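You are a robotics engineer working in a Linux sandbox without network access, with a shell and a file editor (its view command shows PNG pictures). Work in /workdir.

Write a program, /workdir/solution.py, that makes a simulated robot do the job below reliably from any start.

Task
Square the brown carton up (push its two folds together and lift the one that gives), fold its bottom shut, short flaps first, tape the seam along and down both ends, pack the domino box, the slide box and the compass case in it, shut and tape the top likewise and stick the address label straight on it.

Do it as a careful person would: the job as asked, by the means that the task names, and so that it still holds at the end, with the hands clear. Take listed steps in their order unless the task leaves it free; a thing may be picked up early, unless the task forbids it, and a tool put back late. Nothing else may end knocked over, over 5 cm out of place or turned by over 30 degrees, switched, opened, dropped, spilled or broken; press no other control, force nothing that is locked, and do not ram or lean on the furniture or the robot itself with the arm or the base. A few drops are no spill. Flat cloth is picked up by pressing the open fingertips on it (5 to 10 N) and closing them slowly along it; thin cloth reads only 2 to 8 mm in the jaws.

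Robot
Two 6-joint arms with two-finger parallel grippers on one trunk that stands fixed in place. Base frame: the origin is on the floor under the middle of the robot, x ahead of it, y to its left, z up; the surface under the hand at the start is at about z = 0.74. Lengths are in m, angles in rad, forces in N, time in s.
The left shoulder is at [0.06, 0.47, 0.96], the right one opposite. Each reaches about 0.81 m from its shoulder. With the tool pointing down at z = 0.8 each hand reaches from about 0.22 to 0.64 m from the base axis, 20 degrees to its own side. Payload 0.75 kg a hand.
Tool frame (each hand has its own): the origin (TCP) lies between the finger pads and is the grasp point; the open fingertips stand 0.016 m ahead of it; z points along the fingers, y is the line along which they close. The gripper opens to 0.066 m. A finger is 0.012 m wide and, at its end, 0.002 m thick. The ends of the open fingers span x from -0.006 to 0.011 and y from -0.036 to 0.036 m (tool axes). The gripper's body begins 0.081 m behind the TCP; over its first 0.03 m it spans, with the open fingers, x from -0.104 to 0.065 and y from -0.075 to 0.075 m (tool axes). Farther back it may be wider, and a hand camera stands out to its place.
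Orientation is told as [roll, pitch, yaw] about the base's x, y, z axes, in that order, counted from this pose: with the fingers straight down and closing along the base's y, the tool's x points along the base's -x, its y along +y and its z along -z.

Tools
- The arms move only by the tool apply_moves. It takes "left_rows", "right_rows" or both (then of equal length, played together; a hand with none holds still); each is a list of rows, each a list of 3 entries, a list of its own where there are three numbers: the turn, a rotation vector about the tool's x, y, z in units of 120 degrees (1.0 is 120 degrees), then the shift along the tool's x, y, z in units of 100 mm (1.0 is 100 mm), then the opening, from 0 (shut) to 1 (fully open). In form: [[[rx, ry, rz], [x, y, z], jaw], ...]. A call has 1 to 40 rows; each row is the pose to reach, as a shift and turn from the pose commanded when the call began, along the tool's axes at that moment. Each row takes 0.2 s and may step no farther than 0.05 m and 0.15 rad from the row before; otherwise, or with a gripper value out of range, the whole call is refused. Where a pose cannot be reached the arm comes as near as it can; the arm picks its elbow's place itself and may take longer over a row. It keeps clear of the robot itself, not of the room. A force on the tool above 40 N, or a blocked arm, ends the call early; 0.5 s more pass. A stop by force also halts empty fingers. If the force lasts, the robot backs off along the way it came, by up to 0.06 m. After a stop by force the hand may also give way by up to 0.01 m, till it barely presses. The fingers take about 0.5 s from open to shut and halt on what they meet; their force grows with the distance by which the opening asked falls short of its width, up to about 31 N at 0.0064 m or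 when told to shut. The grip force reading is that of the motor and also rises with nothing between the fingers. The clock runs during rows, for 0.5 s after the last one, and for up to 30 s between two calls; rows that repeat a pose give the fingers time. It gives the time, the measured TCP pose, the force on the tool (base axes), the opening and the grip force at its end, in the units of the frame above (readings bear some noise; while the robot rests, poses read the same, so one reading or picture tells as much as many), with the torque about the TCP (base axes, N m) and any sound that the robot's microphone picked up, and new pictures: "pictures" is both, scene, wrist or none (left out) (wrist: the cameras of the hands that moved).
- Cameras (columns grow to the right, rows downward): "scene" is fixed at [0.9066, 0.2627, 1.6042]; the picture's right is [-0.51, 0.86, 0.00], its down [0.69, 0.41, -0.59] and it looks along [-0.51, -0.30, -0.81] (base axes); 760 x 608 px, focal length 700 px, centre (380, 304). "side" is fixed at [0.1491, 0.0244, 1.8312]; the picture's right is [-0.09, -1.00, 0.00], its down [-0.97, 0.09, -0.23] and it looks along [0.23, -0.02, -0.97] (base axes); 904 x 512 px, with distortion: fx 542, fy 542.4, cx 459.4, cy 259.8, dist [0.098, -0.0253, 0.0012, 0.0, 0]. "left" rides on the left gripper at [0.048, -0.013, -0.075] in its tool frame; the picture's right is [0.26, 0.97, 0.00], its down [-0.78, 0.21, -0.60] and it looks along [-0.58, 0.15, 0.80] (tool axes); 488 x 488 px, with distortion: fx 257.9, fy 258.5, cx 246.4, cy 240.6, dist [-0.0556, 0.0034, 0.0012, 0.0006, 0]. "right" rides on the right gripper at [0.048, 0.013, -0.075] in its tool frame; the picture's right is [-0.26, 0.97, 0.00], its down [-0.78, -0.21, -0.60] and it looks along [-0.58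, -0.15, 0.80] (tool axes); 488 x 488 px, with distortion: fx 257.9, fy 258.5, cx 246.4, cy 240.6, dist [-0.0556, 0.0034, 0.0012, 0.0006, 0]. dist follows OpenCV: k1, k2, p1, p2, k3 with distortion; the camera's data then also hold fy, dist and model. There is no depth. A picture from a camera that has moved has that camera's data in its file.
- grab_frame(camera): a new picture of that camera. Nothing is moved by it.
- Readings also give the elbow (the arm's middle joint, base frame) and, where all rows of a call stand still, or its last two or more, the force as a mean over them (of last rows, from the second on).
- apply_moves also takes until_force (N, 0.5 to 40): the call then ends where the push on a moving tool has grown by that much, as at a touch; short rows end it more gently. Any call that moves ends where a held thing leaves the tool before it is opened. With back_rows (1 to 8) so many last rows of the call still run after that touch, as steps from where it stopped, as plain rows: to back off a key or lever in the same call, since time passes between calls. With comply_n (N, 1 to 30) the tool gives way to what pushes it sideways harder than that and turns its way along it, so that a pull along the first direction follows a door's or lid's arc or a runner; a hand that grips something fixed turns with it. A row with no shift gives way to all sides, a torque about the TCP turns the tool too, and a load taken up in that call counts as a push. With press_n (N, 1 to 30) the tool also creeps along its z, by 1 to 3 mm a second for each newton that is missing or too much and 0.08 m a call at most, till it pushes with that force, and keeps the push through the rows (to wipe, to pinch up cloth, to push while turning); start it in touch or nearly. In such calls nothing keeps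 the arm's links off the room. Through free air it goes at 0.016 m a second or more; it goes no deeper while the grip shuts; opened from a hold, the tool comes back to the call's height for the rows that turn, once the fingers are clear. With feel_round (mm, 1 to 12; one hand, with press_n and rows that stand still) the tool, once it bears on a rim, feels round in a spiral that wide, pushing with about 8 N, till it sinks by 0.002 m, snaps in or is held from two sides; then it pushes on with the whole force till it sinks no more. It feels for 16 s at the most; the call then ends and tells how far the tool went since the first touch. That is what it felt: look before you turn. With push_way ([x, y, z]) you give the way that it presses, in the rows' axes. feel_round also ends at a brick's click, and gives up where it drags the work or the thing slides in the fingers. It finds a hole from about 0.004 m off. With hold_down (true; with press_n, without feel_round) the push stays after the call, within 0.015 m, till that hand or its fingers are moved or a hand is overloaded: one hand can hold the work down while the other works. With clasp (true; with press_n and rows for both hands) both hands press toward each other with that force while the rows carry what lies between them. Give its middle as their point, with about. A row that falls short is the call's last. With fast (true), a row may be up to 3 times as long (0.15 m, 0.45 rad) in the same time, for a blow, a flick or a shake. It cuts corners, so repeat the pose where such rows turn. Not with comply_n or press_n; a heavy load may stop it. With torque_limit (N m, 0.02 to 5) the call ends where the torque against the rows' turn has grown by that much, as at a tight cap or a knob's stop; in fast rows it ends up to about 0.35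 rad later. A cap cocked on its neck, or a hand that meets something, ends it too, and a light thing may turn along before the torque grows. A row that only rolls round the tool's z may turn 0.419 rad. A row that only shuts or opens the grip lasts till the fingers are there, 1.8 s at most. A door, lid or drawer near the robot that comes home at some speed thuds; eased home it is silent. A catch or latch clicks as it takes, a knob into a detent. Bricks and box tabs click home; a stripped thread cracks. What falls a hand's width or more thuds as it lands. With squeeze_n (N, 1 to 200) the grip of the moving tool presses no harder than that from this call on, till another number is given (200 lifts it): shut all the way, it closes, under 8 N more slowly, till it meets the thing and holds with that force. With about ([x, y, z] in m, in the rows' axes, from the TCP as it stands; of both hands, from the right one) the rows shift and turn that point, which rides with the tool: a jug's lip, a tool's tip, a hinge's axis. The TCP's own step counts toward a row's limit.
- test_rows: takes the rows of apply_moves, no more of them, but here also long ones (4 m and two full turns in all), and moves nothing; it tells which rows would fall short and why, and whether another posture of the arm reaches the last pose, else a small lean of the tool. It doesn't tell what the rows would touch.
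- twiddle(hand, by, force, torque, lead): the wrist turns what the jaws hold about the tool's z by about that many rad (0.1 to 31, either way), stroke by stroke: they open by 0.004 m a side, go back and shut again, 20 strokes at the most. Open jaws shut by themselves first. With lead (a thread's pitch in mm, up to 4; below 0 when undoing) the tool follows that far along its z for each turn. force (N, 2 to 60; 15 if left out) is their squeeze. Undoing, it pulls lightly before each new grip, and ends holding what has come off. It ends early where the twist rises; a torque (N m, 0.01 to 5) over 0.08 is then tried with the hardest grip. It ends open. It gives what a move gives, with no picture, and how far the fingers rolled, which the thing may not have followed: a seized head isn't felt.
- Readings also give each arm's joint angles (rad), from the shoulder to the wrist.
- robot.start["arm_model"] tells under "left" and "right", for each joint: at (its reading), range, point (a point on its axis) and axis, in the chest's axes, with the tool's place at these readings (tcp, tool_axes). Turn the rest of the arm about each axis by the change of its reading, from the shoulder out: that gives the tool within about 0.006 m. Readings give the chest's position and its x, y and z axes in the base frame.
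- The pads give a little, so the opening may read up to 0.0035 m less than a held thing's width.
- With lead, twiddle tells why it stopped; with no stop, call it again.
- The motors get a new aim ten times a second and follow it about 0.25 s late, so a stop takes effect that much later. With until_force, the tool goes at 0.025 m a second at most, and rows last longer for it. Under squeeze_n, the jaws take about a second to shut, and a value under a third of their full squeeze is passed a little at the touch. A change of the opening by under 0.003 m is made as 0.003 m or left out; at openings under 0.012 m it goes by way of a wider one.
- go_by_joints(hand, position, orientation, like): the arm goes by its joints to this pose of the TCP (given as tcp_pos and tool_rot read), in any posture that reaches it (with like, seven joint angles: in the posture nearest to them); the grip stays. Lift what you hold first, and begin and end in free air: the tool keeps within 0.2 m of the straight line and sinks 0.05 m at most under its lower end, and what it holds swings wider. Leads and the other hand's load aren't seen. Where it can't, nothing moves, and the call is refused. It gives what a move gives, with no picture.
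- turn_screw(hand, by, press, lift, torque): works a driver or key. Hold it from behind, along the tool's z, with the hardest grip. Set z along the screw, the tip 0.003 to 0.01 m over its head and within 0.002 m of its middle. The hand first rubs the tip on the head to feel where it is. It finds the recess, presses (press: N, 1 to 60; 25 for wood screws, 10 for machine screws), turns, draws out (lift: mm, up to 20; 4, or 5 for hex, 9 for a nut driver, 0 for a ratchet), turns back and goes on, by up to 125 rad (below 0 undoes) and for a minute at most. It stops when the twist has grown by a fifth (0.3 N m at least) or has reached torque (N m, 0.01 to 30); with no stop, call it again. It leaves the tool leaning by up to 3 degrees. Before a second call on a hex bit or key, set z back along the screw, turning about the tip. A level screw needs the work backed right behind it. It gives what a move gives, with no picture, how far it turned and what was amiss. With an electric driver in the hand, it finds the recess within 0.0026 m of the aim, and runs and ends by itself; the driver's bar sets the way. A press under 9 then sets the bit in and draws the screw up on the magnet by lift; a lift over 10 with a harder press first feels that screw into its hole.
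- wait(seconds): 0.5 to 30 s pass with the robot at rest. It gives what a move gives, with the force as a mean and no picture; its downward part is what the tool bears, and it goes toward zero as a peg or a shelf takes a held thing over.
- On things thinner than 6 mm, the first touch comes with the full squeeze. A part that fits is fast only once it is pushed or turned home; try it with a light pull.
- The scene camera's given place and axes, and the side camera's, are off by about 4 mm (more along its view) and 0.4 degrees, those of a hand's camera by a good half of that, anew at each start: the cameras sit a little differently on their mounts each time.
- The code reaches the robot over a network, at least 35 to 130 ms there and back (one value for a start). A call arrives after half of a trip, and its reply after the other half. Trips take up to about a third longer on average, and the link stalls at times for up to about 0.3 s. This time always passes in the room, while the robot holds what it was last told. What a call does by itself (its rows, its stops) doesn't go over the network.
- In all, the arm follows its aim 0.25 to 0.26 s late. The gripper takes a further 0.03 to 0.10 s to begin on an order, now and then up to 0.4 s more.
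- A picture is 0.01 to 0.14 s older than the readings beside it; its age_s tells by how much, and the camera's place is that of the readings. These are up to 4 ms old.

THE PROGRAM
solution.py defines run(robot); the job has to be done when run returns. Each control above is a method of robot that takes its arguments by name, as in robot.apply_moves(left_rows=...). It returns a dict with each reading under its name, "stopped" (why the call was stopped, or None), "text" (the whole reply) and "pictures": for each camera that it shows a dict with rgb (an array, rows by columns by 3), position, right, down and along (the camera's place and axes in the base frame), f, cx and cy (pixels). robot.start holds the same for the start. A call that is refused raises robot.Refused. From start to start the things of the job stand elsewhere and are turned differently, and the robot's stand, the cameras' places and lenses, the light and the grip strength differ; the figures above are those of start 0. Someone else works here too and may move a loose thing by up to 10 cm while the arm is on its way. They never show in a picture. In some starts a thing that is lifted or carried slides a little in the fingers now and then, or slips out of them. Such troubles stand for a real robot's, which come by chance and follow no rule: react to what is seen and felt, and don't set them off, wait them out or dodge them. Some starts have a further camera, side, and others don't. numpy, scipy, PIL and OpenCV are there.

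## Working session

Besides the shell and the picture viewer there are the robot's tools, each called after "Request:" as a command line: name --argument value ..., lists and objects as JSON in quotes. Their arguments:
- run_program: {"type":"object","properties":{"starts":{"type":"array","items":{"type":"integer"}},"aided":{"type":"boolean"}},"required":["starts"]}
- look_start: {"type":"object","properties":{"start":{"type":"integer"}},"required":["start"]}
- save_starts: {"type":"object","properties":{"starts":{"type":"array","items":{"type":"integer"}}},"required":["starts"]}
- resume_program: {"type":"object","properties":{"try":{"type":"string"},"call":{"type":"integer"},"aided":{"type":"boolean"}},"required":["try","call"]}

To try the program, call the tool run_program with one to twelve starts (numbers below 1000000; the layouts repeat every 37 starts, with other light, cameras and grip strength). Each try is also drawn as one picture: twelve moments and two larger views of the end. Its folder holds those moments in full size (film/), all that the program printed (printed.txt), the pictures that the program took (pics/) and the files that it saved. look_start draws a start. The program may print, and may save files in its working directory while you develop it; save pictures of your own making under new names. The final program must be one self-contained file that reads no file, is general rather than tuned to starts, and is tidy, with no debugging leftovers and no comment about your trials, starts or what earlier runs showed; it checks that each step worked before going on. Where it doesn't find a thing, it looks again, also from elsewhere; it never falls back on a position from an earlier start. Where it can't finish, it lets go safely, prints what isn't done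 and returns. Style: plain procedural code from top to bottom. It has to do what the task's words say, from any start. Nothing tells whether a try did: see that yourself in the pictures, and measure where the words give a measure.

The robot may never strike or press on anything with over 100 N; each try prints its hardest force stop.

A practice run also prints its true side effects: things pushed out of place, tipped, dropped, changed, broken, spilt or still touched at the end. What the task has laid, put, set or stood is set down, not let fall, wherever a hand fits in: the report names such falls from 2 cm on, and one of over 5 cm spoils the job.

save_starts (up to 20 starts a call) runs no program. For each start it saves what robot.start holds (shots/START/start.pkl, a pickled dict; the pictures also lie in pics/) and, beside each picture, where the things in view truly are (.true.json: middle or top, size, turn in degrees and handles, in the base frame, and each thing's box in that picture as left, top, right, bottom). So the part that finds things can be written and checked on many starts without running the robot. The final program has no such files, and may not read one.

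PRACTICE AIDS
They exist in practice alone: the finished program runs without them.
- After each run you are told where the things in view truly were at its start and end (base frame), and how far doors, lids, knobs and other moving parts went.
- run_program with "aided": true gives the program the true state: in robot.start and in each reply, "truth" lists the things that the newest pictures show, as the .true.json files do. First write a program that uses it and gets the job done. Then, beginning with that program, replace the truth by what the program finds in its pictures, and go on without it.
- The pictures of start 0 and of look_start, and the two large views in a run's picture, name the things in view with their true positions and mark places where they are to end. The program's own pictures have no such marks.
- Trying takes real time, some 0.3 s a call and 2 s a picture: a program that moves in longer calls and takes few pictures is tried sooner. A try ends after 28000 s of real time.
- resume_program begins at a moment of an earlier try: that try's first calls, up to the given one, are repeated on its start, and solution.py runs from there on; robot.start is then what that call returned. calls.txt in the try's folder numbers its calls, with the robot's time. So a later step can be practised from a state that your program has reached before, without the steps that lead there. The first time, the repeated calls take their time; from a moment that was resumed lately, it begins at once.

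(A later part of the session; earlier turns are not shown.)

Request:
run_program --starts '[0,10,13,19,27,28,29,31,32,35,36,15]' --aided true

```text
start 0: the program ran to its end; ended at 1200 s after 707 calls; force stops 0; side effects: none; picture: runs/091_start0/film.png
truly, at the start (base frame, m): brown carton middle [0.463, 0.032, 0.742], turned -105.0 degrees; domino box middle [0.446, 0.289, 0.758], turned -109.0 degrees; brown carton inside top [0.422, 0.043, 0.818], turned -105.0 degrees; slide box middle [0.312, 0.182, 0.758], turned -107.0 degrees; compass case middle [0.447, -0.521, 0.755], turned -160.0 degrees; address label middle [0.557, 0.266, 0.815], turned -120.0 degrees; brown carton back wall middle [0.424, -0.113, 0.751], turned to 178.0 degrees (shut 90.0, open 0.0); brown carton back bottom flap middle [0.341, -0.091, 0.751], turned to 0.0 degrees (shut 90.0, open 0.0); brown carton back top flap middle [0.508, -0.135, 0.751], turned to 0.0 degrees (shut 90.0, open 0.0); brown carton left bottom flap middle [0.392, 0.087, 0.748], turned to 0.0 degrees (shut 90.0, open 0.0); brown carton front bottom flap middle [0.379, 0.054, 0.742], turned to 0.0 degrees (shut 90.0, open 0.0); brown carton left wall middle [0.471, 0.066, 0.748], turned to 2.0 degrees (shut 90.0, open 0.0); blue tape gun middle [0.427, -0.365, 0.769], turned 11.0 degrees; label feeder middle [0.588, 0.248, 0.777], turned -120.0 degrees; brown carton front top flap middle [0.546, 0.01, 0.742], turned to 0.0 degrees (shut 90.0, open 0.0); brown carton left top flap middle [0.551, 0.045, 0.748], turned to 0.0 degrees (shut 90.0, open 0.0)
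truly, at the end (base frame, m): brown carton middle [0.386, 0.054, 0.79], turned -24.0 degrees; domino box middle [0.385, -0.026, 0.764], turned -113.0 degrees; brown carton inside top [0.354, -0.016, 0.748], turned -24.0 degrees; slide box middle [0.332, 0.006, 0.765], turned 66.0 degrees; compass case middle [0.365, 0.003, 0.797], turned -113.0 degrees; address label middle [0.369, 0.02, 0.84], turned -115.0 degrees; blue tape gun middle [0.426, -0.368, 0.769], turned 11.0 degrees
truly, parts that move: brown carton back wall turns from 90 (shut) to 0 (open) degrees: 178 at the start, 45 to 178 on the way, 91.4 at the end; brown carton back bottom flap turns from 90 (shut) to 0 (open) degrees: 0 at the start, -1.5 to 90.3 on the way, 90 at the end; brown carton back top flap turns from 90 (shut) to 0 (open) degrees: 0 at the start, -5.1 to 90.3 on the way, 90.2 at the end; brown carton left bottom flap turns from 90 (shut) to 0 (open) degrees: 0 at the start, 0 to 111.4 on the way, 89.7 at the end; brown carton front bottom flap turns from 90 (shut) to 0 (open) degrees: 0 at the start, -5 to 90.3 on the way, 90 at the end; brown carton left wall turns from 90 (shut) to 0 (open) degrees: 2 at the start, 2 to 135 on the way, 88.6 at the end; brown carton front top flap turns from 90 (shut) to 0 (open) degrees: 0 at the start, -1.5 to 90.3 on the way, 90.3 at the end; brown carton left top flap turns from 90 (shut) to 0 (open) degrees: 0 at the start, 0 to 111.1 on the way, 90 at the end
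Trouble: stopped in row 5 (right hand): the arm was blocked; the commanded pose is now the measured one

start 10: the program ran to its end; ended at 1303 s after 783 calls; force stops 0; side effects: none; picture: runs/091_start10/film.png
truly, at the start (base frame, m): brown carton middle [0.367, 0.112, 0.742], turned -82.0 degrees; domino box middle [0.392, 0.441, 0.758], turned 22.0 degrees; brown carton inside top [0.325, 0.106, 0.818], turned -82.0 degrees; slide box middle [0.47, 0.323, 0.758], turned -11.0 degrees; compass case middle [0.432, -0.369, 0.755], turned -165.0 degrees; address label middle [0.594, 0.331, 0.815], turned -59.0 degrees; brown carton back wall middle [0.388, -0.037, 0.751], turned to 178.0 degrees (shut 90.0, open 0.0); brown carton back bottom flap middle [0.303, -0.049, 0.751], turned to 0.0 degrees (shut 90.0, open 0.0); brown carton right bottom flap middle [0.312, -0.083, 0.744], turned to -0.0 degrees (shut 90.0, open 0.0); brown carton back top flap middle [0.474, -0.024, 0.751], turned to 0.0 degrees (shut 90.0, open 0.0); brown carton front bottom flap middle [0.281, 0.099, 0.742], turned to 0.0 degrees (shut 90.0, open 0.0); brown carton left wall middle [0.362, 0.147, 0.748], turned to 2.0 degrees (shut 90.0, open 0.0); brown carton left bottom flap middle [0.28, 0.135, 0.748], turned to 0.0 degrees (shut 90.0, open 0.0); brown carton front top flap middle [0.452, 0.124, 0.742], turned to 0.0 degrees (shut 90.0, open 0.0); blue tape gun middle [0.446, -0.216, 0.769], turned 9.0 degrees; brown carton left top flap middle [0.443, 0.158, 0.748], turned to 0.0 degrees (shut 90.0, open 0.0)
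truly, at the end (base frame, m): brown carton middle [0.398, 0.063, 0.79], turned -23.0 degrees; domino box middle [0.404, -0.02, 0.765], turned -112.0 degrees; slide box middle [0.345, 0.016, 0.765], turned 68.0 degrees; compass case middle [0.378, 0.011, 0.797], turned -112.0 degrees; address label middle [0.495, 0.333, 0.74], turned -43.0 degrees; blue tape gun middle [0.448, -0.243, 0.769], turned -2.0 degrees
truly, parts that move: brown carton back wall turns from 90 (shut) to 0 (open) degrees: 178 at the start, 45 to 178 on the way, 91.1 at the end; brown carton back bottom flap turns from 90 (shut) to 0 (open) degrees: 0 at the start, -1.5 to 90.3 on the way, 90 at the end; brown carton right bottom flap turns from 90 (shut) to 0 (open) degrees: -0 at the start, -0 to 115.6 on the way, 89.7 at the end; brown carton back top flap turns from 90 (shut) to 0 (open) degrees: 0 at the start, -5 to 90.3 on the way, 90.2 at the end; brown carton front bottom flap turns from 90 (shut) to 0 (open) degrees: 0 at the start, -4.5 to 90.3 on the way, 90 at the end; brown carton left wall turns from 90 (shut) to 0 (open) degrees: 2 at the start, 2 to 135 on the way, 88.9 at the end; brown carton left bottom flap turns from 90 (shut) to 0 (open) degrees: 0 at the start, 0 to 111.6 on the way, 89.7 at the end; brown carton front top flap turns from 90 (shut) to 0 (open) degrees: 0 at the start, -2.9 to 90.3 on the way, 90.3 at the end
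Trouble: the label is not to be seen
Trouble: the label is not to be seen
Trouble: the label is not to be seen
Trouble: the label is not to be seen
Trouble: the label is not to be seen
Trouble: the label is not to be seen
FAIL Failed('too many mishaps')

start 13: the program ran to its end; ended at 1192 s after 684 calls; force stops 0; side effects: none; picture: runs/091_start13/film.png
truly, at the start (base frame, m): brown carton middle [0.399, 0.188, 0.742], turned -92.0 degrees; domino box middle [0.341, 0.537, 0.758], turned -7.0 degrees; brown carton inside top [0.357, 0.19, 0.818], turned -92.0 degrees; slide box middle [0.33, 0.419, 0.758], turned 134.0 degrees; compass case middle [0.404, -0.337, 0.755], turned -3.0 degrees; address label middle [0.531, 0.51, 0.815], turned -102.0 degrees; brown carton back bottom flap middle [0.307, 0.042, 0.751], turned to 0.0 degrees (shut 90.0, open 0.0); brown carton back wall middle [0.393, 0.038, 0.751], turned to 178.0 degrees (shut 90.0, open 0.0); brown carton front bottom flap middle [0.313, 0.192, 0.742], turned to 0.0 degrees (shut 90.0, open 0.0); brown carton left bottom flap middle [0.318, 0.226, 0.748], turned to 0.0 degrees (shut 90.0, open 0.0); brown carton back top flap middle [0.479, 0.035, 0.751], turned to 0.0 degrees (shut 90.0, open 0.0); brown carton left wall middle [0.401, 0.223, 0.748], turned to 2.0 degrees (shut 90.0, open 0.0); brown carton front top flap middle [0.485, 0.184, 0.742], turned to 0.0 degrees (shut 90.0, open 0.0); brown carton left top flap middle [0.483, 0.22, 0.748], turned to 0.0 degrees (shut 90.0, open 0.0); label feeder middle [0.565, 0.503, 0.777], turned -102.0 degrees; blue tape gun middle [0.475, -0.182, 0.769], turned -8.0 degrees
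truly, at the end (base frame, m): brown carton middle [0.388, 0.057, 0.79], turned -23.0 degrees; domino box middle [0.386, -0.025, 0.764], turned 68.0 degrees; slide box middle [0.332, 0.011, 0.765], turned -113.0 degrees; compass case middle [0.366, 0.009, 0.797], turned -112.0 degrees; address label middle [0.386, 0.012, 0.84], turned -115.0 degrees; label feeder middle [0.565, 0.503, 0.777], turned -102.0 degrees
truly, parts that move: brown carton back bottom flap turns from 90 (shut) to 0 (open) degrees: 0 at the start, -3.5 to 90.3 on the way, 90 at the end; brown carton back wall turns from 90 (shut) to 0 (open) degrees: 178 at the start, 45 to 178 on the way, 91.3 at the end; brown carton front bottom flap turns from 90 (shut) to 0 (open) degrees: 0 at the start, -3.3 to 90.3 on the way, 90 at the end; brown carton left bottom flap turns from 90 (shut) to 0 (open) degrees: 0 at the start, 0 to 111.1 on the way, 89.7 at the end; brown carton back top flap turns from 90 (shut) to 0 (open) degrees: 0 at the start, -4.6 to 90.3 on the way, 90.1 at the end; brown carton left wall turns from 90 (shut) to 0 (open) degrees: 2 at the start, 2 to 135 on the way, 88.7 at the end; brown carton front top flap turns from 90 (shut) to 0 (open) degrees: 0 at the start, -2.6 to 90.3 on the way, 90.3 at the end; brown carton left top flap turns from 90 (shut) to 0 (open) degrees: 0 at the start, 0 to 112.5 on the way, 90 at the end
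Trouble: stopped in row 12 (left hand): the held thing left the tool; the commanded pose is now the measured one

start 19: the program ran to its end; ended at 1108 s after 603 calls; force stops 0; side effects: none; picture: runs/091_start19/film.png
truly, at the start (base frame, m): brown carton middle [0.45, 0.117, 0.742], turned -90.0 degrees; domino box middle [0.334, 0.414, 0.758], turned 1.0 degrees; brown carton inside top [0.408, 0.117, 0.818], turned -90.0 degrees; slide box middle [0.328, 0.298, 0.758], turned -150.0 degrees; compass case middle [0.442, -0.441, 0.755], turned -67.0 degrees; address label middle [0.526, 0.358, 0.815], turned -90.0 degrees; brown carton back bottom flap middle [0.364, -0.032, 0.751], turned to 0.0 degrees (shut 90.0, open 0.0); brown carton left bottom flap middle [0.368, 0.153, 0.748], turned to 0.0 degrees (shut 90.0, open 0.0); brown carton front bottom flap middle [0.364, 0.117, 0.742], turned to 0.0 degrees (shut 90.0, open 0.0); brown carton back wall middle [0.45, -0.032, 0.751], turned to 178.0 degrees (shut 90.0, open 0.0); brown carton left wall middle [0.45, 0.153, 0.748], turned to 2.0 degrees (shut 90.0, open 0.0); label feeder middle [0.561, 0.357, 0.777], turned -90.0 degrees; brown carton back top flap middle [0.536, -0.032, 0.751], turned to 0.0 degrees (shut 90.0, open 0.0); brown carton left top flap middle [0.532, 0.153, 0.748], turned to 0.0 degrees (shut 90.0, open 0.0); brown carton front top flap middle [0.536, 0.117, 0.742], turned to 0.0 degrees (shut 90.0, open 0.0); blue tape gun middle [0.454, -0.254, 0.769], turned 10.0 degrees
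truly, at the end (base frame, m): brown carton middle [0.393, 0.058, 0.79], turned -24.0 degrees; domino box middle [0.392, -0.023, 0.764], turned 67.0 degrees; brown carton inside top [0.362, -0.012, 0.748], turned -24.0 degrees; slide box middle [0.336, 0.011, 0.765], turned -115.0 degrees; compass case middle [0.366, 0.008, 0.797], turned 67.0 degrees; address label middle [0.378, 0.022, 0.84], turned -113.0 degrees; blue tape gun middle [0.448, -0.27, 0.769], turned -1.0 degrees; label feeder middle [0.561, 0.357, 0.777], turned -90.0 degrees
truly, parts that move: brown carton back bottom flap turns from 90 (shut) to 0 (open) degrees: 0 at the start, -1.5 to 90.3 on the way, 90 at the end; brown carton left bottom flap turns from 90 (shut) to 0 (open) degrees: 0 at the start, 0 to 112.1 on the way, 89.7 at the end; brown carton front bottom flap turns from 90 (shut) to 0 (open) degrees: 0 at the start, -4.3 to 90.3 on the way, 90 at the end; brown carton back wall turns from 90 (shut) to 0 (open) degrees: 178 at the start, 45 to 178 on the way, 90.8 at the end; brown carton left wall turns from 90 (shut) to 0 (open) degrees: 2 at the start, 2 to 135 on the way, 89.2 at the end; brown carton back top flap turns from 90 (shut) to 0 (open) degrees: 0 at the start, -5 to 90.3 on the way, 90.1 at the end; brown carton left top flap turns from 90 (shut) to 0 (open) degrees: 0 at the start, 0 to 111.9 on the way, 90 at the end; brown carton front top flap turns from 90 (shut) to 0 (open) degrees: 0 at the start, -1.5 to 90.3 on the way, 90.3 at the end

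start 27: the program ran to its end; ended at 1360 s after 827 calls; force stops 1, the hardest at 42 N; side effects: none; picture: runs/091_start27/film.png
truly, at the start (base frame, m): brown carton middle [0.45, 0.117, 0.742], turned -90.0 degrees; domino box middle [0.364, 0.445, 0.758], turned -20.0 degrees; brown carton inside top [0.408, 0.117, 0.818], turned -90.0 degrees; slide box middle [0.325, 0.289, 0.758], turned 147.0 degrees; compass case middle [0.375, -0.421, 0.755], turned 157.0 degrees; address label middle [0.526, 0.358, 0.815], turned -90.0 degrees; brown carton back bottom flap middle [0.364, -0.032, 0.751], turned to 0.0 degrees (shut 90.0, open 0.0); brown carton back wall middle [0.45, -0.032, 0.751], turned to 178.0 degrees (shut 90.0, open 0.0); brown carton front bottom flap middle [0.364, 0.117, 0.742], turned to 0.0 degrees (shut 90.0, open 0.0); brown carton left bottom flap middle [0.368, 0.153, 0.748], turned to 0.0 degrees (shut 90.0, open 0.0); brown carton back top flap middle [0.536, -0.032, 0.751], turned to 0.0 degrees (shut 90.0, open 0.0); brown carton left wall middle [0.45, 0.153, 0.748], turned to 2.0 degrees (shut 90.0, open 0.0); label feeder middle [0.561, 0.357, 0.777], turned -90.0 degrees; brown carton front top flap middle [0.536, 0.117, 0.742], turned to 0.0 degrees (shut 90.0, open 0.0); brown carton left top flap middle [0.532, 0.153, 0.748], turned to 0.0 degrees (shut 90.0, open 0.0); blue tape gun middle [0.454, -0.254, 0.769], turned 10.0 degrees
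truly, at the end (base frame, m): brown carton middle [0.396, 0.056, 0.79], turned -23.0 degrees; domino box middle [0.396, -0.022, 0.764], turned -113.0 degrees; brown carton inside top [0.365, -0.015, 0.748], turned -23.0 degrees; slide box middle [0.342, 0.008, 0.765], turned 66.0 degrees; compass case middle [0.375, -0.001, 0.797], turned 68.0 degrees; address label middle [0.387, 0.013, 0.84], turned -121.0 degrees; label feeder middle [0.561, 0.357, 0.777], turned -90.0 degrees; blue tape gun middle [0.457, -0.265, 0.769], turned 0.0 degrees
truly, parts that move: brown carton back bottom flap turns from 90 (shut) to 0 (open) degrees: 0 at the start, -2.5 to 90.3 on the way, 90 at the end; brown carton back wall turns from 90 (shut) to 0 (open) degrees: 178 at the start, 45 to 178 on the way, 91.4 at the end; brown carton front bottom flap turns from 90 (shut) to 0 (open) degrees: 0 at the start, -4 to 90.3 on the way, 90 at the end; brown carton left bottom flap turns from 90 (shut) to 0 (open) degrees: 0 at the start, 0 to 112.7 on the way, 89.7 at the end; brown carton back top flap turns from 90 (shut) to 0 (open) degrees: 0 at the start, -4.1 to 90.3 on the way, 90.2 at the end; brown carton left wall turns from 90 (shut) to 0 (open) degrees: 2 at the start, 2 to 135 on the way, 88.6 at the end; brown carton front top flap turns from 90 (shut) to 0 (open) degrees: 0 at the start, -2.2 to 90.3 on the way, 90.3 at the end; brown carton left top flap turns from 90 (shut) to 0 (open) degrees: 0 at the start, 0 to 113 on the way, 90 at the end
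Trouble: stopped in row 1 (left hand): the force on the tool passed its limit at 42 N (the readings are from after the stop); the commanded pose is now the measured one
Trouble: the label has slipped out of the hand
Trouble: the label does not lie straight on the carton
Trouble: the label is not in its feeder
Trouble: the label is not in its feeder
Trouble: the label is not in its feeder
Trouble: the label is not in its feeder
FAIL Failed('too many mishaps')

start 28: the program ran to its end; ended at 1146 s after 660 calls; force stops 0; side effects: none; picture: runs/091_start28/film.png
truly, at the start (base frame, m): brown carton middle [0.405, 0.129, 0.742], turned -78.0 degrees; domino box middle [0.339, 0.427, 0.758], turned -173.0 degrees; brown carton inside top [0.364, 0.12, 0.818], turned -78.0 degrees; slide box middle [0.391, 0.305, 0.758], turned 13.0 degrees; compass case middle [0.502, -0.401, 0.755], turned 141.0 degrees; address label middle [0.531, 0.383, 0.815], turned -70.0 degrees; brown carton back bottom flap middle [0.353, -0.036, 0.751], turned to 0.0 degrees (shut 90.0, open 0.0); brown carton back wall middle [0.437, -0.017, 0.751], turned to 178.0 degrees (shut 90.0, open 0.0); brown carton front bottom flap middle [0.32, 0.111, 0.742], turned to 0.0 degrees (shut 90.0, open 0.0); brown carton back top flap middle [0.521, 0.001, 0.751], turned to 0.0 degrees (shut 90.0, open 0.0); brown carton left bottom flap middle [0.317, 0.146, 0.748], turned to 0.0 degrees (shut 90.0, open 0.0); brown carton left wall middle [0.397, 0.163, 0.748], turned to 2.0 degrees (shut 90.0, open 0.0); blue tape gun middle [0.447, -0.23, 0.769], turned 16.0 degrees; label feeder middle [0.565, 0.395, 0.777], turned -70.0 degrees; brown carton left top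 flap middle [0.478, 0.181, 0.748], turned to 0.0 degrees (shut 90.0, open 0.0); brown carton front top flap middle [0.489, 0.148, 0.742], turned to 0.0 degrees (shut 90.0, open 0.0)
truly, at the end (base frame, m): brown carton middle [0.39, 0.058, 0.79], turned -24.0 degrees; domino box middle [0.389, -0.024, 0.764], turned -113.0 degrees; brown carton inside top [0.359, -0.012, 0.748], turned -24.0 degrees; slide box middle [0.327, 0.013, 0.765], turned 67.0 degrees; compass case middle [0.362, 0.004, 0.797], turned -112.0 degrees; address label middle [0.383, 0.017, 0.84], turned -114.0 degrees; label feeder middle [0.565, 0.395, 0.777], turned -70.0 degrees; blue tape gun middle [0.452, -0.233, 0.769], turned 15.0 degrees
truly, parts that move: brown carton back bottom flap turns from 90 (shut) to 0 (open) degrees: 0 at the start, -1.6 to 90.3 on the way, 90 at the end; brown carton back wall turns from 90 (shut) to 0 (open) degrees: 178 at the start, 45 to 178 on the way, 91.4 at the end; brown carton front bottom flap turns from 90 (shut) to 0 (open) degrees: 0 at the start, -4.6 to 90.3 on the way, 90 at the end; brown carton back top flap turns from 90 (shut) to 0 (open) degrees: 0 at the start, -5.1 to 90.3 on the way, 90.1 at the end; brown carton left bottom flap turns from 90 (shut) to 0 (open) degrees: 0 at the start, 0 to 112.1 on the way, 89.7 at the end; brown carton left wall turns from 90 (shut) to 0 (open) degrees: 2 at the start, 2 to 135 on the way, 88.6 at the end; brown carton left top flap turns from 90 (shut) to 0 (open) degrees: 0 at the start, 0 to 112.2 on the way, 90 at the end; brown carton front top flap turns from 90 (shut) to 0 (open) degrees: 0 at the start, -1.4 to 90.3 on the way, 90.3 at the end

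start 29: the program ran to its end; ended at 807 s after 493 calls; force stops 2, the hardest at 40 N; side effects: lot carton back bottom is still touched; lot carton front bottom is still touched; lot gun is still touched; picture: runs/091_start29/film.png
truly, at the start (base frame, m): brown carton middle [0.459, 0.139, 0.742], turned -101.0 degrees; domino box middle [0.458, 0.501, 0.758], turned -163.0 degrees; brown carton inside top [0.418, 0.147, 0.818], turned -101.0 degrees; slide box middle [0.477, 0.364, 0.758], turned -99.0 degrees; compass case middle [0.356, -0.386, 0.755], turned 118.0 degrees; address label middle [0.609, 0.408, 0.815], turned -93.0 degrees; brown carton back bottom flap middle [0.345, 0.009, 0.751], turned to 0.0 degrees (shut 90.0, open 0.0); brown carton back wall middle [0.43, -0.008, 0.751], turned to 178.0 degrees (shut 90.0, open 0.0); brown carton front bottom flap middle [0.375, 0.156, 0.742], turned to 0.0 degrees (shut 90.0, open 0.0); brown carton left bottom flap middle [0.386, 0.19, 0.748], turned to 0.0 degrees (shut 90.0, open 0.0); brown carton back top flap middle [0.514, -0.025, 0.751], turned to 0.0 degrees (shut 90.0, open 0.0); brown carton left wall middle [0.466, 0.173, 0.748], turned to 2.0 degrees (shut 90.0, open 0.0); brown carton front top flap middle [0.544, 0.122, 0.742], turned to 0.0 degrees (shut 90.0, open 0.0); brown carton left top flap middle [0.547, 0.157, 0.748], turned to 0.0 degrees (shut 90.0, open 0.0); label feeder middle [0.645, 0.406, 0.777], turned -93.0 degrees
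truly, at the end (base frame, m): brown carton middle [0.332, -0.088, 0.864], turned -22.0 degrees; domino box middle [0.458, 0.501, 0.758], turned -163.0 degrees; brown carton inside top [0.361, -0.017, 0.906], turned -22.0 degrees; slide box middle [0.477, 0.364, 0.758], turned -99.0 degrees; compass case middle [0.356, -0.386, 0.755], turned 118.0 degrees; address label middle [0.609, 0.408, 0.815], turned -93.0 degrees; brown carton back bottom flap middle [0.378, 0.018, 0.915], turned to 85.5 degrees (shut 90.0, open 0.0); brown carton front bottom flap middle [0.347, -0.053, 0.915], turned to 85.8 degrees (shut 90.0, open 0.0); brown carton left bottom flap middle [0.294, 0.01, 0.909], turned to 89.5 degrees (shut 90.0, open 0.0); blue tape gun middle [0.649, -0.382, 0.935], turned -43.0 degrees; brown carton right bottom flap middle [0.431, -0.044, 0.909], turned to 89.5 degrees (shut 90.0, open 0.0); brown carton back wall middle [0.393, 0.053, 0.864], turned to 91.1 degrees (shut 90.0, open 0.0); brown carton left wall middle [0.259, 0.025, 0.864], turned to 88.9 degrees (shut 90.0, open 0.0); brown carton right wall middle [0.466, -0.059, 0.864], turned to 88.9 degrees (shut 90.0, open 0.0); brown carton back top flap middle [0.393, 0.053, 0.778], turned to 0.3 degrees (shut 90.0, open 0.0); brown carton front top flap middle [0.333, -0.088, 0.778], turned to 1.0 degrees (shut 90.0, open 0.0)
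truly, parts that move: brown carton back bottom flap turns from 90 (shut) to 0 (open) degrees: 0 at the start, -2.1 to 90.3 on the way, 85.5 at the end; brown carton back wall turns from 90 (shut) to 0 (open) degrees: 178 at the start, 45 to 178 on the way, 91.1 at the end; brown carton front bottom flap turns from 90 (shut) to 0 (open) degrees: 0 at the start, -3.8 to 90.3 on the way, 85.8 at the end; brown carton left bottom flap turns from 90 (shut) to 0 (open) degrees: 0 at the start, 0 to 110.8 on the way, 89.5 at the end; brown carton back top flap turns from 90 (shut) to 0 (open) degrees: 0 at the start, -1.1 to 0.5 on the way, 0.3 at the end; brown carton left wall turns from 90 (shut) to 0 (open) degrees: 2 at the start, 2 to 135 on the way, 88.9 at the end; brown carton front top flap turns from 90 (shut) to 0 (open) degrees: 0 at the start, -3.2 to 4.6 on the way, 1 at the end; brown carton left top flap turns from 90 (shut) to 0 (open) degrees: 0 at the start, 0 to 0 on the way, 0 at the end
Trouble: stopped in row 18 (right hand): the held thing left the tool; the commanded pose is now the measured one
Trouble: stopped in row 4 (right hand): the force on the tool passed its limit at 40 N (the readings are from after the stop); the commanded pose is now the measured one
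Trouble: stopped in row 5 (right hand): the arm was blocked; the commanded pose is now the measured one
Trouble: stopped in row 5 (right hand): the arm was blocked; the commanded pose is now the measured one
Trouble: stopped in row 5 (right hand): the arm was blocked; the commanded pose is now the measured one
Trouble: stopped in row 5 (right hand): the force on the tool passed its limit at 40 N (the readings are from after the stop); the commanded pose is now the measured one
FAIL Failed('too many mishaps')

start 31: the program ran to its end; ended at 1232 s after 728 calls; force stops 0; side effects: lot label is still touched; picture: runs/091_start31/film.png
truly, at the start (base frame, m): brown carton middle [0.45, 0.117, 0.742], turned -90.0 degrees; domino box middle [0.349, 0.365, 0.758], turned 11.0 degrees; brown carton inside top [0.408, 0.117, 0.818], turned -90.0 degrees; slide box middle [0.471, 0.462, 0.758], turned 0.0 degrees; compass case middle [0.47, -0.401, 0.755], turned 92.0 degrees; address label middle [0.526, 0.358, 0.815], turned -90.0 degrees; brown carton back bottom flap middle [0.364, -0.032, 0.751], turned to 0.0 degrees (shut 90.0, open 0.0); brown carton back wall middle [0.45, -0.032, 0.751], turned to 178.0 degrees (shut 90.0, open 0.0); brown carton front bottom flap middle [0.364, 0.117, 0.742], turned to 0.0 degrees (shut 90.0, open 0.0); label feeder middle [0.561, 0.357, 0.777], turned -90.0 degrees; brown carton left bottom flap middle [0.368, 0.153, 0.748], turned to 0.0 degrees (shut 90.0, open 0.0); brown carton left wall middle [0.45, 0.153, 0.748], turned to 2.0 degrees (shut 90.0, open 0.0); brown carton back top flap middle [0.536, -0.032, 0.751], turned to 0.0 degrees (shut 90.0, open 0.0); brown carton front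 top flap middle [0.536, 0.117, 0.742], turned to 0.0 degrees (shut 90.0, open 0.0); brown carton left top flap middle [0.532, 0.153, 0.748], turned to 0.0 degrees (shut 90.0, open 0.0); blue tape gun middle [0.454, -0.254, 0.769], turned 10.0 degrees
truly, at the end (base frame, m): brown carton middle [0.395, 0.053, 0.79], turned -25.0 degrees; domino box middle [0.392, -0.027, 0.764], turned 67.0 degrees; brown carton inside top [0.363, -0.017, 0.748], turned -25.0 degrees; slide box middle [0.341, 0.009, 0.765], turned 65.0 degrees; compass case middle [0.373, 0.003, 0.797], turned -113.0 degrees; address label middle [0.392, 0.012, 0.907], turned -114.0 degrees; brown carton front top flap middle [0.379, 0.018, 0.838], turned to 90.3 degrees (shut 90.0, open 0.0); brown carton left top flap middle [0.298, 0.014, 0.834], turned to 90.0 degrees (shut 90.0, open 0.0); brown carton back top flap middle [0.35, -0.053, 0.838], turned to 90.3 degrees (shut 90.0, open 0.0); brown carton right top flap middle [0.431, -0.049, 0.834], turned to 90.0 degrees (shut 90.0, open 0.0); brown carton left wall middle [0.263, 0.029, 0.79], turned to 88.6 degrees (shut 90.0, open 0.0); brown carton back wall middle [0.334, -0.088, 0.79], turned to 91.4 degrees (shut 90.0, open 0.0); brown carton front bottom flap middle [0.379, 0.018, 0.742], turned to 90.0 degrees (shut 90.0, open 0.0); brown carton left bottom flap middle [0.298, 0.014, 0.745], turned to 89.7 degrees (shut 90.0, open 0.0); brown carton right wall middle [0.466, -0.064, 0.79], turned to 88.6 degrees (shut 90.0, open 0.0); brown carton back bottom flap middle [0.35, -0.053, 0.742], turned to 90.0 degrees (shut 90.0, open 0.0)
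truly, parts that move: brown carton back bottom flap turns from 90 (shut) to 0 (open) degrees: 0 at the start, -2.3 to 90.3 on the way, 90 at the end; brown carton back wall turns from 90 (shut) to 0 (open) degrees: 178 at the start, 45 to 178 on the way, 91.4 at the end; brown carton front bottom flap turns from 90 (shut) to 0 (open) degrees: 0 at the start, -3.6 to 90.3 on the way, 90 at the end; brown carton left bottom flap turns from 90 (shut) to 0 (open) degrees: 0 at the start, 0 to 111.8 on the way, 89.7 at the end; brown carton left wall turns from 90 (shut) to 0 (open) degrees: 2 at the start, 2 to 135 on the way, 88.6 at the end; brown carton back top flap turns from 90 (shut) to 0 (open) degrees: 0 at the start, -5 to 90.3 on the way, 90.3 at the end; brown carton front top flap turns from 90 (shut) to 0 (open) degrees: 0 at the start, -2.2 to 90.3 on the way, 90.3 at the end; brown carton left top flap turns from 90 (shut) to 0 (open) degrees: 0 at the start, 0 to 112.6 on the way, 90 at the end
Trouble: the label has slipped out of the hand
Trouble: the label has slipped out of the hand
Trouble: the label has slipped out of the hand
Trouble: the label has slipped out of the hand
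Trouble: the label has slipped out of the hand
Trouble: the label has slipped out of the hand
FAIL Failed('too many mishaps')

start 32: the program ran to its end; ended at 1387 s after 797 calls; force stops 0; side effects: none; picture: runs/091_start32/film.png
truly, at the start (base frame, m): brown carton middle [0.45, 0.117, 0.742], turned -90.0 degrees; domino box middle [0.361, 0.453, 0.758], turned -20.0 degrees; brown carton inside top [0.408, 0.117, 0.818], turned -90.0 degrees; slide box middle [0.401, 0.33, 0.758], turned -26.0 degrees; compass case middle [0.377, -0.398, 0.755], turned -170.0 degrees; address label middle [0.526, 0.358, 0.815], turned -90.0 degrees; brown carton back bottom flap middle [0.364, -0.032, 0.751], turned to 0.0 degrees (shut 90.0, open 0.0); brown carton back wall middle [0.45, -0.032, 0.751], turned to 178.0 degrees (shut 90.0, open 0.0); brown carton front bottom flap middle [0.364, 0.117, 0.742], turned to 0.0 degrees (shut 90.0, open 0.0); brown carton left bottom flap middle [0.368, 0.153, 0.748], turned to 0.0 degrees (shut 90.0, open 0.0); label feeder middle [0.561, 0.357, 0.777], turned -90.0 degrees; brown carton left wall middle [0.45, 0.153, 0.748], turned to 2.0 degrees (shut 90.0, open 0.0); brown carton back top flap middle [0.536, -0.032, 0.751], turned to 0.0 degrees (shut 90.0, open 0.0); blue tape gun middle [0.454, -0.254, 0.769], turned 10.0 degrees; brown carton front top flap middle [0.536, 0.117, 0.742], turned to 0.0 degrees (shut 90.0, open 0.0); brown carton left top flap middle [0.532, 0.153, 0.748], turned to 0.0 degrees (shut 90.0, open 0.0)
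truly, at the end (base frame, m): brown carton middle [0.386, 0.056, 0.79], turned -23.0 degrees; domino box middle [0.391, -0.022, 0.765], turned 69.0 degrees; slide box middle [0.336, 0.009, 0.764], turned 69.0 degrees; compass case middle [0.365, 0.008, 0.797], turned -111.0 degrees; address label middle [0.372, 0.02, 0.84], turned -108.0 degrees; blue tape gun middle [0.464, -0.267, 0.769], turned -1.0 degrees; label feeder middle [0.561, 0.357, 0.777], turned -90.0 degrees
truly, parts that move: brown carton back bottom flap turns from 90 (shut) to 0 (open) degrees: 0 at the start, -0.1 to 90.3 on the way, 90 at the end; brown carton back wall turns from 90 (shut) to 0 (open) degrees: 178 at the start, 45 to 178 on the way, 91.4 at the end; brown carton front bottom flap turns from 90 (shut) to 0 (open) degrees: 0 at the start, -3.7 to 90.3 on the way, 90 at the end; brown carton left bottom flap turns from 90 (shut) to 0 (open) degrees: 0 at the start, 0 to 111.4 on the way, 89.7 at the end; brown carton left wall turns from 90 (shut) to 0 (open) degrees: 2 at the start, 2 to 135 on the way, 88.6 at the end; brown carton back top flap turns from 90 (shut) to 0 (open) degrees: 0 at the start, -4.7 to 90.3 on the way, 90.2 at the end; brown carton front top flap turns from 90 (shut) to 0 (open) degrees: 0 at the start, -1.4 to 90.3 on the way, 90.3 at the end; brown carton left top flap turns from 90 (shut) to 0 (open) degrees: 0 at the start, 0 to 112.1 on the way, 90 at the end
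Trouble: stopped in row 7 (left hand): the held thing left the tool; the commanded pose is now the measured one
Trouble: the tape does not run along the seam
Trouble: the label has slipped out of the hand

start 35: the program ran to its end; ended at 1069 s after 619 calls; force stops 0; side effects: none; picture: runs/091_start35/film.png
truly, at the start (base frame, m): brown carton middle [0.468, 0.119, 0.742], turned -83.0 degrees; domino box middle [0.364, 0.424, 0.758], turned -177.0 degrees; brown carton inside top [0.427, 0.114, 0.818], turned -83.0 degrees; slide box middle [0.34, 0.313, 0.758], turned 59.0 degrees; compass case middle [0.477, -0.397, 0.755], turned -19.0 degrees; address label middle [0.536, 0.336, 0.815], turned -73.0 degrees; brown carton back bottom flap middle [0.402, -0.041, 0.751], turned to 0.0 degrees (shut 90.0, open 0.0); brown carton front bottom flap middle [0.383, 0.108, 0.742], turned to 0.0 degrees (shut 90.0, open 0.0); brown carton left bottom flap middle [0.382, 0.143, 0.748], turned to 0.0 degrees (shut 90.0, open 0.0); brown carton back wall middle [0.487, -0.03, 0.751], turned to 178.0 degrees (shut 90.0, open 0.0); brown carton left wall middle [0.464, 0.154, 0.748], turned to 2.0 degrees (shut 90.0, open 0.0); label feeder middle [0.57, 0.346, 0.777], turned -73.0 degrees; brown carton left top flap middle [0.546, 0.164, 0.748], turned to 0.0 degrees (shut 90.0, open 0.0); blue tape gun middle [0.463, -0.227, 0.769], turned 16.0 degrees; brown carton back top flap middle [0.573, -0.019, 0.751], turned to 0.0 degrees (shut 90.0, open 0.0); brown carton front top flap middle [0.554, 0.13, 0.742], turned to 0.0 degrees (shut 90.0, open 0.0)
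truly, at the end (base frame, m): brown carton middle [0.383, 0.056, 0.79], turned -23.0 degrees; domino box middle [0.384, -0.021, 0.764], turned -111.0 degrees; slide box middle [0.321, 0.012, 0.765], turned 68.0 degrees; compass case middle [0.357, 0.002, 0.797], turned 68.0 degrees; address label middle [0.369, 0.017, 0.84], turned -114.0 degrees; label feeder middle [0.57, 0.346, 0.777], turned -73.0 degrees
truly, parts that move: brown carton back bottom flap turns from 90 (shut) to 0 (open) degrees: 0 at the start, -1.5 to 90.3 on the way, 90 at the end; brown carton front bottom flap turns from 90 (shut) to 0 (open) degrees: 0 at the start, -4.8 to 90.3 on the way, 90 at the end; brown carton left bottom flap turns from 90 (shut) to 0 (open) degrees: 0 at the start, 0 to 111.8 on the way, 89.7 at the end; brown carton back wall turns from 90 (shut) to 0 (open) degrees: 178 at the start, 45 to 178 on the way, 91.2 at the end; brown carton left wall turns from 90 (shut) to 0 (open) degrees: 2 at the start, 2 to 135 on the way, 88.8 at the end; brown carton left top flap turns from 90 (shut) to 0 (open) degrees: 0 at the start, 0 to 111.8 on the way, 90 at the end; brown carton back top flap turns from 90 (shut) to 0 (open) degrees: 0 at the start, -5.2 to 90.3 on the way, 90.2 at the end; brown carton front top flap turns from 90 (shut) to 0 (open) degrees: 0 at the start, -1.3 to 90.3 on the way, 90.3 at the end

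start 36: the program ran to its end; ended at 1060 s after 620 calls; force stops 0; side effects: none; picture: runs/091_start36/film.png
truly, at the start (base frame, m): brown carton middle [0.45, 0.117, 0.742], turned -90.0 degrees; domino box middle [0.364, 0.437, 0.758], turned -164.0 degrees; brown carton inside top [0.408, 0.117, 0.818], turned -90.0 degrees; slide box middle [0.323, 0.32, 0.758], turned 99.0 degrees; compass case middle [0.507, -0.399, 0.755], turned -40.0 degrees; address label middle [0.526, 0.358, 0.815], turned -90.0 degrees; brown carton back bottom flap middle [0.364, -0.032, 0.751], turned to 0.0 degrees (shut 90.0, open 0.0); brown carton back wall middle [0.45, -0.032, 0.751], turned to 178.0 degrees (shut 90.0, open 0.0); brown carton back top flap middle [0.536, -0.032, 0.751], turned to 0.0 degrees (shut 90.0, open 0.0); brown carton front bottom flap middle [0.364, 0.117, 0.742], turned to 0.0 degrees (shut 90.0, open 0.0); label feeder middle [0.561, 0.357, 0.777], turned -90.0 degrees; brown carton left bottom flap middle [0.368, 0.153, 0.748], turned to 0.0 degrees (shut 90.0, open 0.0); blue tape gun middle [0.454, -0.254, 0.769], turned 10.0 degrees; brown carton left wall middle [0.45, 0.153, 0.748], turned to 2.0 degrees (shut 90.0, open 0.0); brown carton front top flap middle [0.536, 0.117, 0.742], turned to 0.0 degrees (shut 90.0, open 0.0); brown carton left top flap middle [0.532, 0.153, 0.748], turned to 0.0 degrees (shut 90.0, open 0.0)
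truly, at the end (base frame, m): brown carton middle [0.399, 0.056, 0.79], turned -24.0 degrees; domino box middle [0.396, -0.022, 0.764], turned -114.0 degrees; brown carton inside top [0.367, -0.014, 0.748], turned -24.0 degrees; slide box middle [0.334, 0.013, 0.765], turned 65.0 degrees; compass case middle [0.368, 0.0, 0.797], turned -113.0 degrees; address label middle [0.381, 0.02, 0.84], turned -115.0 degrees; label feeder middle [0.561, 0.357, 0.777], turned -90.0 degrees; blue tape gun middle [0.47, -0.27, 0.769], turned 0.0 degrees
truly, parts that move: brown carton back bottom flap turns from 90 (shut) to 0 (open) degrees: 0 at the start, -1.5 to 90.3 on the way, 90 at the end; brown carton back wall turns from 90 (shut) to 0 (open) degrees: 178 at the start, 45 to 178 on the way, 91.3 at the end; brown carton back top flap turns from 90 (shut) to 0 (open) degrees: 0 at the start, -5 to 90.3 on the way, 90.1 at the end; brown carton front bottom flap turns from 90 (shut) to 0 (open) degrees: 0 at the start, -4.8 to 90.3 on the way, 90 at the end; brown carton left bottom flap turns from 90 (shut) to 0 (open) degrees: 0 at the start, 0 to 111.8 on the way, 89.7 at the end; brown carton left wall turns from 90 (shut) to 0 (open) degrees: 2 at the start, 2 to 135 on the way, 88.7 at the end; brown carton front top flap turns from 90 (shut) to 0 (open) degrees: 0 at the start, -1 to 90.3 on the way, 90.3 at the end; brown carton left top flap turns from 90 (shut) to 0 (open) degrees: 0 at the start, 0 to 110.2 on the way, 90 at the end

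start 15: the program ran to its end; ended at 1560 s after 987 calls; force stops 0; side effects: none; picture: runs/091_start15/film.png
truly, at the start (base frame, m): brown carton middle [0.387, 0.123, 0.742], turned -72.0 degrees; domino box middle [0.37, 0.432, 0.758], turned 12.0 degrees; brown carton inside top [0.347, 0.11, 0.818], turned -72.0 degrees; slide box middle [0.444, 0.319, 0.758], turned -40.0 degrees; compass case middle [0.357, -0.422, 0.755], turned -56.0 degrees; address label middle [0.566, 0.329, 0.815], turned -63.0 degrees; brown carton back bottom flap middle [0.35, -0.046, 0.751], turned to 0.0 degrees (shut 90.0, open 0.0); brown carton front bottom flap middle [0.305, 0.096, 0.742], turned to 0.0 degrees (shut 90.0, open 0.0); brown carton right bottom flap middle [0.365, -0.079, 0.744], turned to -0.0 degrees (shut 90.0, open 0.0); brown carton left bottom flap middle [0.298, 0.131, 0.748], turned to 0.0 degrees (shut 90.0, open 0.0); brown carton back wall middle [0.433, -0.02, 0.751], turned to 178.0 degrees (shut 90.0, open 0.0); label feeder middle [0.597, 0.345, 0.777], turned -63.0 degrees; brown carton left wall middle [0.377, 0.156, 0.748], turned to 2.0 degrees (shut 90.0, open 0.0); brown carton left top flap middle [0.455, 0.181, 0.748], turned to 0.0 degrees (shut 90.0, open 0.0); brown carton back top flap middle [0.515, 0.006, 0.751], turned to 0.0 degrees (shut 90.0, open 0.0); brown carton front top flap middle [0.469, 0.149, 0.742], turned to 0.0 degrees (shut 90.0, open 0.0)
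truly, at the end (base frame, m): brown carton middle [0.392, 0.06, 0.79], turned -23.0 degrees; domino box middle [0.395, -0.02, 0.765], turned 68.0 degrees; slide box middle [0.337, 0.007, 0.765], turned -112.0 degrees; compass case middle [0.37, 0.004, 0.797], turned 69.0 degrees; address label middle [0.513, 0.273, 0.74], turned -95.0 degrees; brown carton left top flap middle [0.296, 0.017, 0.834], turned to 90.0 degrees (shut 90.0, open 0.0); brown carton front top flap middle [0.377, 0.024, 0.838], turned to 90.3 degrees (shut 90.0, open 0.0); brown carton left wall middle [0.261, 0.031, 0.79], turned to 88.6 degrees (shut 90.0, open 0.0); brown carton left bottom flap middle [0.296, 0.017, 0.745], turned to 89.7 degrees (shut 90.0, open 0.0); brown carton back top flap middle [0.35, -0.048, 0.838], turned to 90.2 degrees (shut 90.0, open 0.0); brown carton front bottom flap middle [0.377, 0.024, 0.742], turned to 90.0 degrees (shut 90.0, open 0.0); brown carton right top flap middle [0.431, -0.041, 0.834], turned to 90.0 degrees (shut 90.0, open 0.0); brown carton back bottom flap middle [0.35, -0.048, 0.742], turned to 90.0 degrees (shut 90.0, open 0.0); brown carton back wall middle [0.335, -0.083, 0.79], turned to 91.4 degrees (shut 90.0, open 0.0); brown carton right wall middle [0.467, -0.055, 0.79], turned to 88.6 degrees (shut 90.0, open 0.0); label feeder middle [0.597, 0.345, 0.777], turned -63.0 degrees
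truly, parts that move: brown carton back bottom flap turns from 90 (shut) to 0 (open) degrees: 0 at the start, -1.9 to 90.3 on the way, 90 at the end; brown carton front bottom flap turns from 90 (shut) to 0 (open) degrees: 0 at the start, -3.6 to 90.3 on the way, 90 at the end; brown carton right bottom flap turns from 90 (shut) to 0 (open) degrees: -0 at the start, -0 to 116.4 on the way, 89.7 at the end; brown carton left bottom flap turns from 90 (shut) to 0 (open) degrees: 0 at the start, 0 to 111.4 on the way, 89.7 at the end; brown carton back wall turns from 90 (shut) to 0 (open) degrees: 178 at the start, 45 to 178 on the way, 91.4 at the end; brown carton left wall turns from 90 (shut) to 0 (open) degrees: 2 at the start, 2 to 135 on the way, 88.6 at the end; brown carton left top flap turns from 90 (shut) to 0 (open) degrees: 0 at the start, 0 to 112.5 on the way, 90 at the end; brown carton back top flap turns from 90 (shut) to 0 (open) degrees: 0 at the start, -4.8 to 90.3 on the way, 90.2 at the end
Trouble: the label is not to be seen
Trouble: the label does not come off its feeder
Trouble: the label does not come off its feeder
Trouble: the label does not come off its feeder
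Trouble: the label does not come off its feeder
Trouble: the label does not come off its feeder
FAIL Failed('too many mishaps')
```

```bash
cd /workdir/runs; for d in 091_start{10,15,27,31,32,0,13,19,28,35,36}; do echo "== $d"; grep -E "LABEL|TROUBLE|STOP" $d/log.txt | cut -c1-150 | head -12; done
```

```text
== 091_start10
  LABEL [-28.   -4.1 -13.4   5.1] 2/15 18/107 [-18.  -4.   8.] 11.3
TROUBLE 0 the label is not to be seen @ stick_label:2384 take_label:2353 approach:1175 find_thing:1134 #604
TROUBLE 1 the label is not to be seen @ stick_label:2384 take_label:2353 approach:1175 find_thing:1134 #639
TROUBLE 2 the label is not to be seen @ stick_label:2384 take_label:2353 approach:1175 find_thing:1134 #674
TROUBLE 3 the label is not to be seen @ stick_label:2384 take_label:2353 approach:1175 find_thing:1134 #709
TROUBLE 4 the label is not to be seen @ stick_label:2384 take_label:2353 approach:1175 find_thing:1134 #744
TROUBLE 5 the label is not to be seen @ stick_label:2384 take_label:2353 approach:1175 find_thing:1134 #779
== 091_start15
  LABEL [-34.    0.    0.    5.7] 0/0 0/90 [ 5. -0.  1.] -0.9
TROUBLE 0 the label is not to be seen @ stick_label:2384 take_label:2353 approach:1175 find_thing:1134 #657
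  LABEL [-29.8   0.8  -0.3  11.5] 1/27 10/93 [-163. -114.  138.] 21.4
  LABEL [-27.7   0.4  -0.4  11.3] 2/27 8/94 [-162. -114.  137.] 21.8
  LABEL [-30.    0.2  -0.1  13.7] 0/27 7/95 [-161. -114.  136.] 21.2
TROUBLE 1 the label does not come off its feeder @ stick_label:2384 take_label:2366 #722
  LABEL [-29.4   0.5  -0.2  12.3] 1/27 8/94 [-161. -114.  137.] 21.6
  LABEL [-28.   -0.   -1.5  10. ] 2/26 8/95 [-164. -112.  138.] 22.6
  LABEL [-28.1   0.6  -0.   11.2] 1/27 10/93 [-162. -114.  138.] 21.5
TROUBLE 2 the label does not come off its feeder @ stick_label:2384 take_label:2366 #788
  LABEL [-27.9  -0.1  -0.4  10.8] 1/27 8/94 [-162. -114.  137.] 21.5
  LABEL [-28.4   0.7   0.2  10.9] 2/27 10/93 [-163. -114.  137.] 21.4
== 091_start27
#426 t=718 STOP stopped in row 1 (left hand): the force on the tool passed its limit at 42 N (the readings are from after the
TROUBLE 0 stopped in row 1 (left hand): the force on the tool passed its limit at 42 N (the readings @ pack:2319 pack_box:2297 take_box:1444 squeeze:3
  LABEL [-30.8   1.   -1.    4.8] 63/64 2/89 [-7.  3.  3.] 0.0
  LABEL [-29.7   0.9  -9.9   1.9] 19/44 10/93 [-7.  7.  7.] 6.4
TROUBLE 0 the label has slipped out of the hand @ stick_label:2389 #682
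  LABEL [-26.1  -1.2  -8.4   2.7] 24/44 9/95 [-10.   9.  10.] 6.0
TROUBLE 1 the label does not lie straight on the carton @ stick_label:2413 #735
TROUBLE 2 the label is not in its feeder @ stick_label:2382 #757
TROUBLE 3 the label is not in its feeder @ stick_label:2382 #779
TROUBLE 4 the label is not in its feeder @ stick_label:2382 #801
TROUBLE 5 the label is not in its feeder @ stick_label:2382 #823
== 091_start31
  LABEL [-31.1  -1.   -1.6   1.8] 39/45 0/83 [-2.  6.  4.] 1.6
  LABEL [-33.5  -0.2   2.7   6.4] 15/30 0/88 [1. 2. 0.] -1.6
TROUBLE 0 the label has slipped out of the hand @ stick_label:2389 #614
  LABEL [-33.8  -1.6   0.9   6.8] 12/31 0/95 [1. 4. 1.] -0.3
TROUBLE 1 the label has slipped out of the hand @ stick_label:2389 #636
  LABEL [-33.8  -2.    1.2   6.6] 12/31 0/95 [2. 4. 2.] -0.6
TROUBLE 2 the label has slipped out of the hand @ stick_label:2389 #658
  LABEL [-33.6  -1.4   2.2   6.3] 15/31 0/93 [0. 3. 3.] -1.3
TROUBLE 3 the label has slipped out of the hand @ stick_label:2389 #680
  LABEL [-33.7  -1.4   2.3   6.3] 15/30 0/93 [-0.  4.  2.] -2.5
TROUBLE 4 the label has slipped out of the hand @ stick_label:2389 #702
  LABEL [-33.2  -0.5   2.9   5.3] 20/30 0/88 [-1.  3.  3.] -2.5
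== 091_start32
#389 t=680 | l [0.443 0.188 0.951] e[ 41 173 -36] r[-2. -4.8 17. ] F[-1 -1 0] w12.7 g0 STOP stopped in row 7 (left hand): the held thing left the tool
TROUBLE 0 stopped in row 7 (left hand): the held thing left the tool; the commanded pose is now the  @ pack:2319 pack_box:2298 meet_carton:1288 prepar
TROUBLE 0 the tape does not run along the seam @ tape_seam:2251 lay_tape:2234 tape_along:2194 #605
  LABEL [-29.6   2.    3.3  10.2] 30/42 11/90 [-5.  1.  2.] -2.3
  LABEL [-33.1   1.4  -9.3  -1.4] 12/30 27/101 [6. 7. 5.] 8.2
TROUBLE 0 the label has slipped out of the hand @ stick_label:2389 #743
  LABEL [-37.1  -2.9   4.6   6.9] 21/27 8/96 [ 3.  3. -1.] -3.3
== 091_start0
#135 t=211 | l [0.428 0.166 0.76 ] e[2 0 2] r[-0.1 -0.8 -0.8] F[ 1 -1 0] w0.0 g24 | r [ 0.486 -0.194 0.837] e[ 7 -3 10] r[ 0.2 -1.7 0.2] F[ 0 -1 0] w1
TROUBLE 0 stopped in row 5 (right hand): the arm was blocked; the commanded pose is now the measured @ square_up:1748 open_folds:1718 press:1698 #137
  LABEL [-42.5  -0.8   2.9  14.1] 62/81 40/84 [-1. -3. -6.] -2.0
  LABEL [-39.8  -3.2  -0.3   4.9] 74/75 29/87 [ 2. -0.  2.] 0.5
== 091_start13
#336 t=605 | l [0.508 0.303 0.983] e[109 348 -4] r[-15.3 -4.2 -22.5] F[0 1 0] w0.0 g22 STOP stopped in row 12 (left hand): the held thing left the too
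TROUBLE 0 stopped in row 12 (left hand): the held thing left the tool; the commanded pose is now the @ pack:2319 pack_box:2298 meet_carton:1288 prepar
  LABEL [-35.4   3.6   0.3   5.6] 46/61 24/66 [-0. -2.  2.] -0.1
  LABEL [-25.9   0.3  -1.4   5.2] 7/39 44/87 [-6.  4. 10.] 0.7
== 091_start19
  LABEL [-31.1   1.1   0.1   4.9] 53/53 0/86 [ 1. -1.  3.] -0.6
  LABEL [-33.3   0.1   0.6   6.8] 27/27 0/94 [2. 0. 2.] -0.2
== 091_start28
  LABEL [-39.9   0.1  -0.5   3.5] 39/44 0/86 [-5.  1.  3.] -0.6
  LABEL [-35.5   0.6  -0.5   4.2] 22/25 0/93 [-8.  3.  7.] 0.4
== 091_start35
  LABEL [-39.4   0.9  -0.6   5.3] 81/81 0/93 [ 1. -0.  1.] -0.3
  LABEL [-39.8  -0.4  -1.3   4.9] 59/61 0/99 [2. 2. 3.] 1.1
== 091_start36
  LABEL [-33.9  -0.1  -0.5   7.4] 62/64 0/97 [ 2. -1. -0.] -0.0
  LABEL [-33.9  -1.7  -1.1   4.6] 59/61 0/98 [4. 1. 3.] 0.6
```

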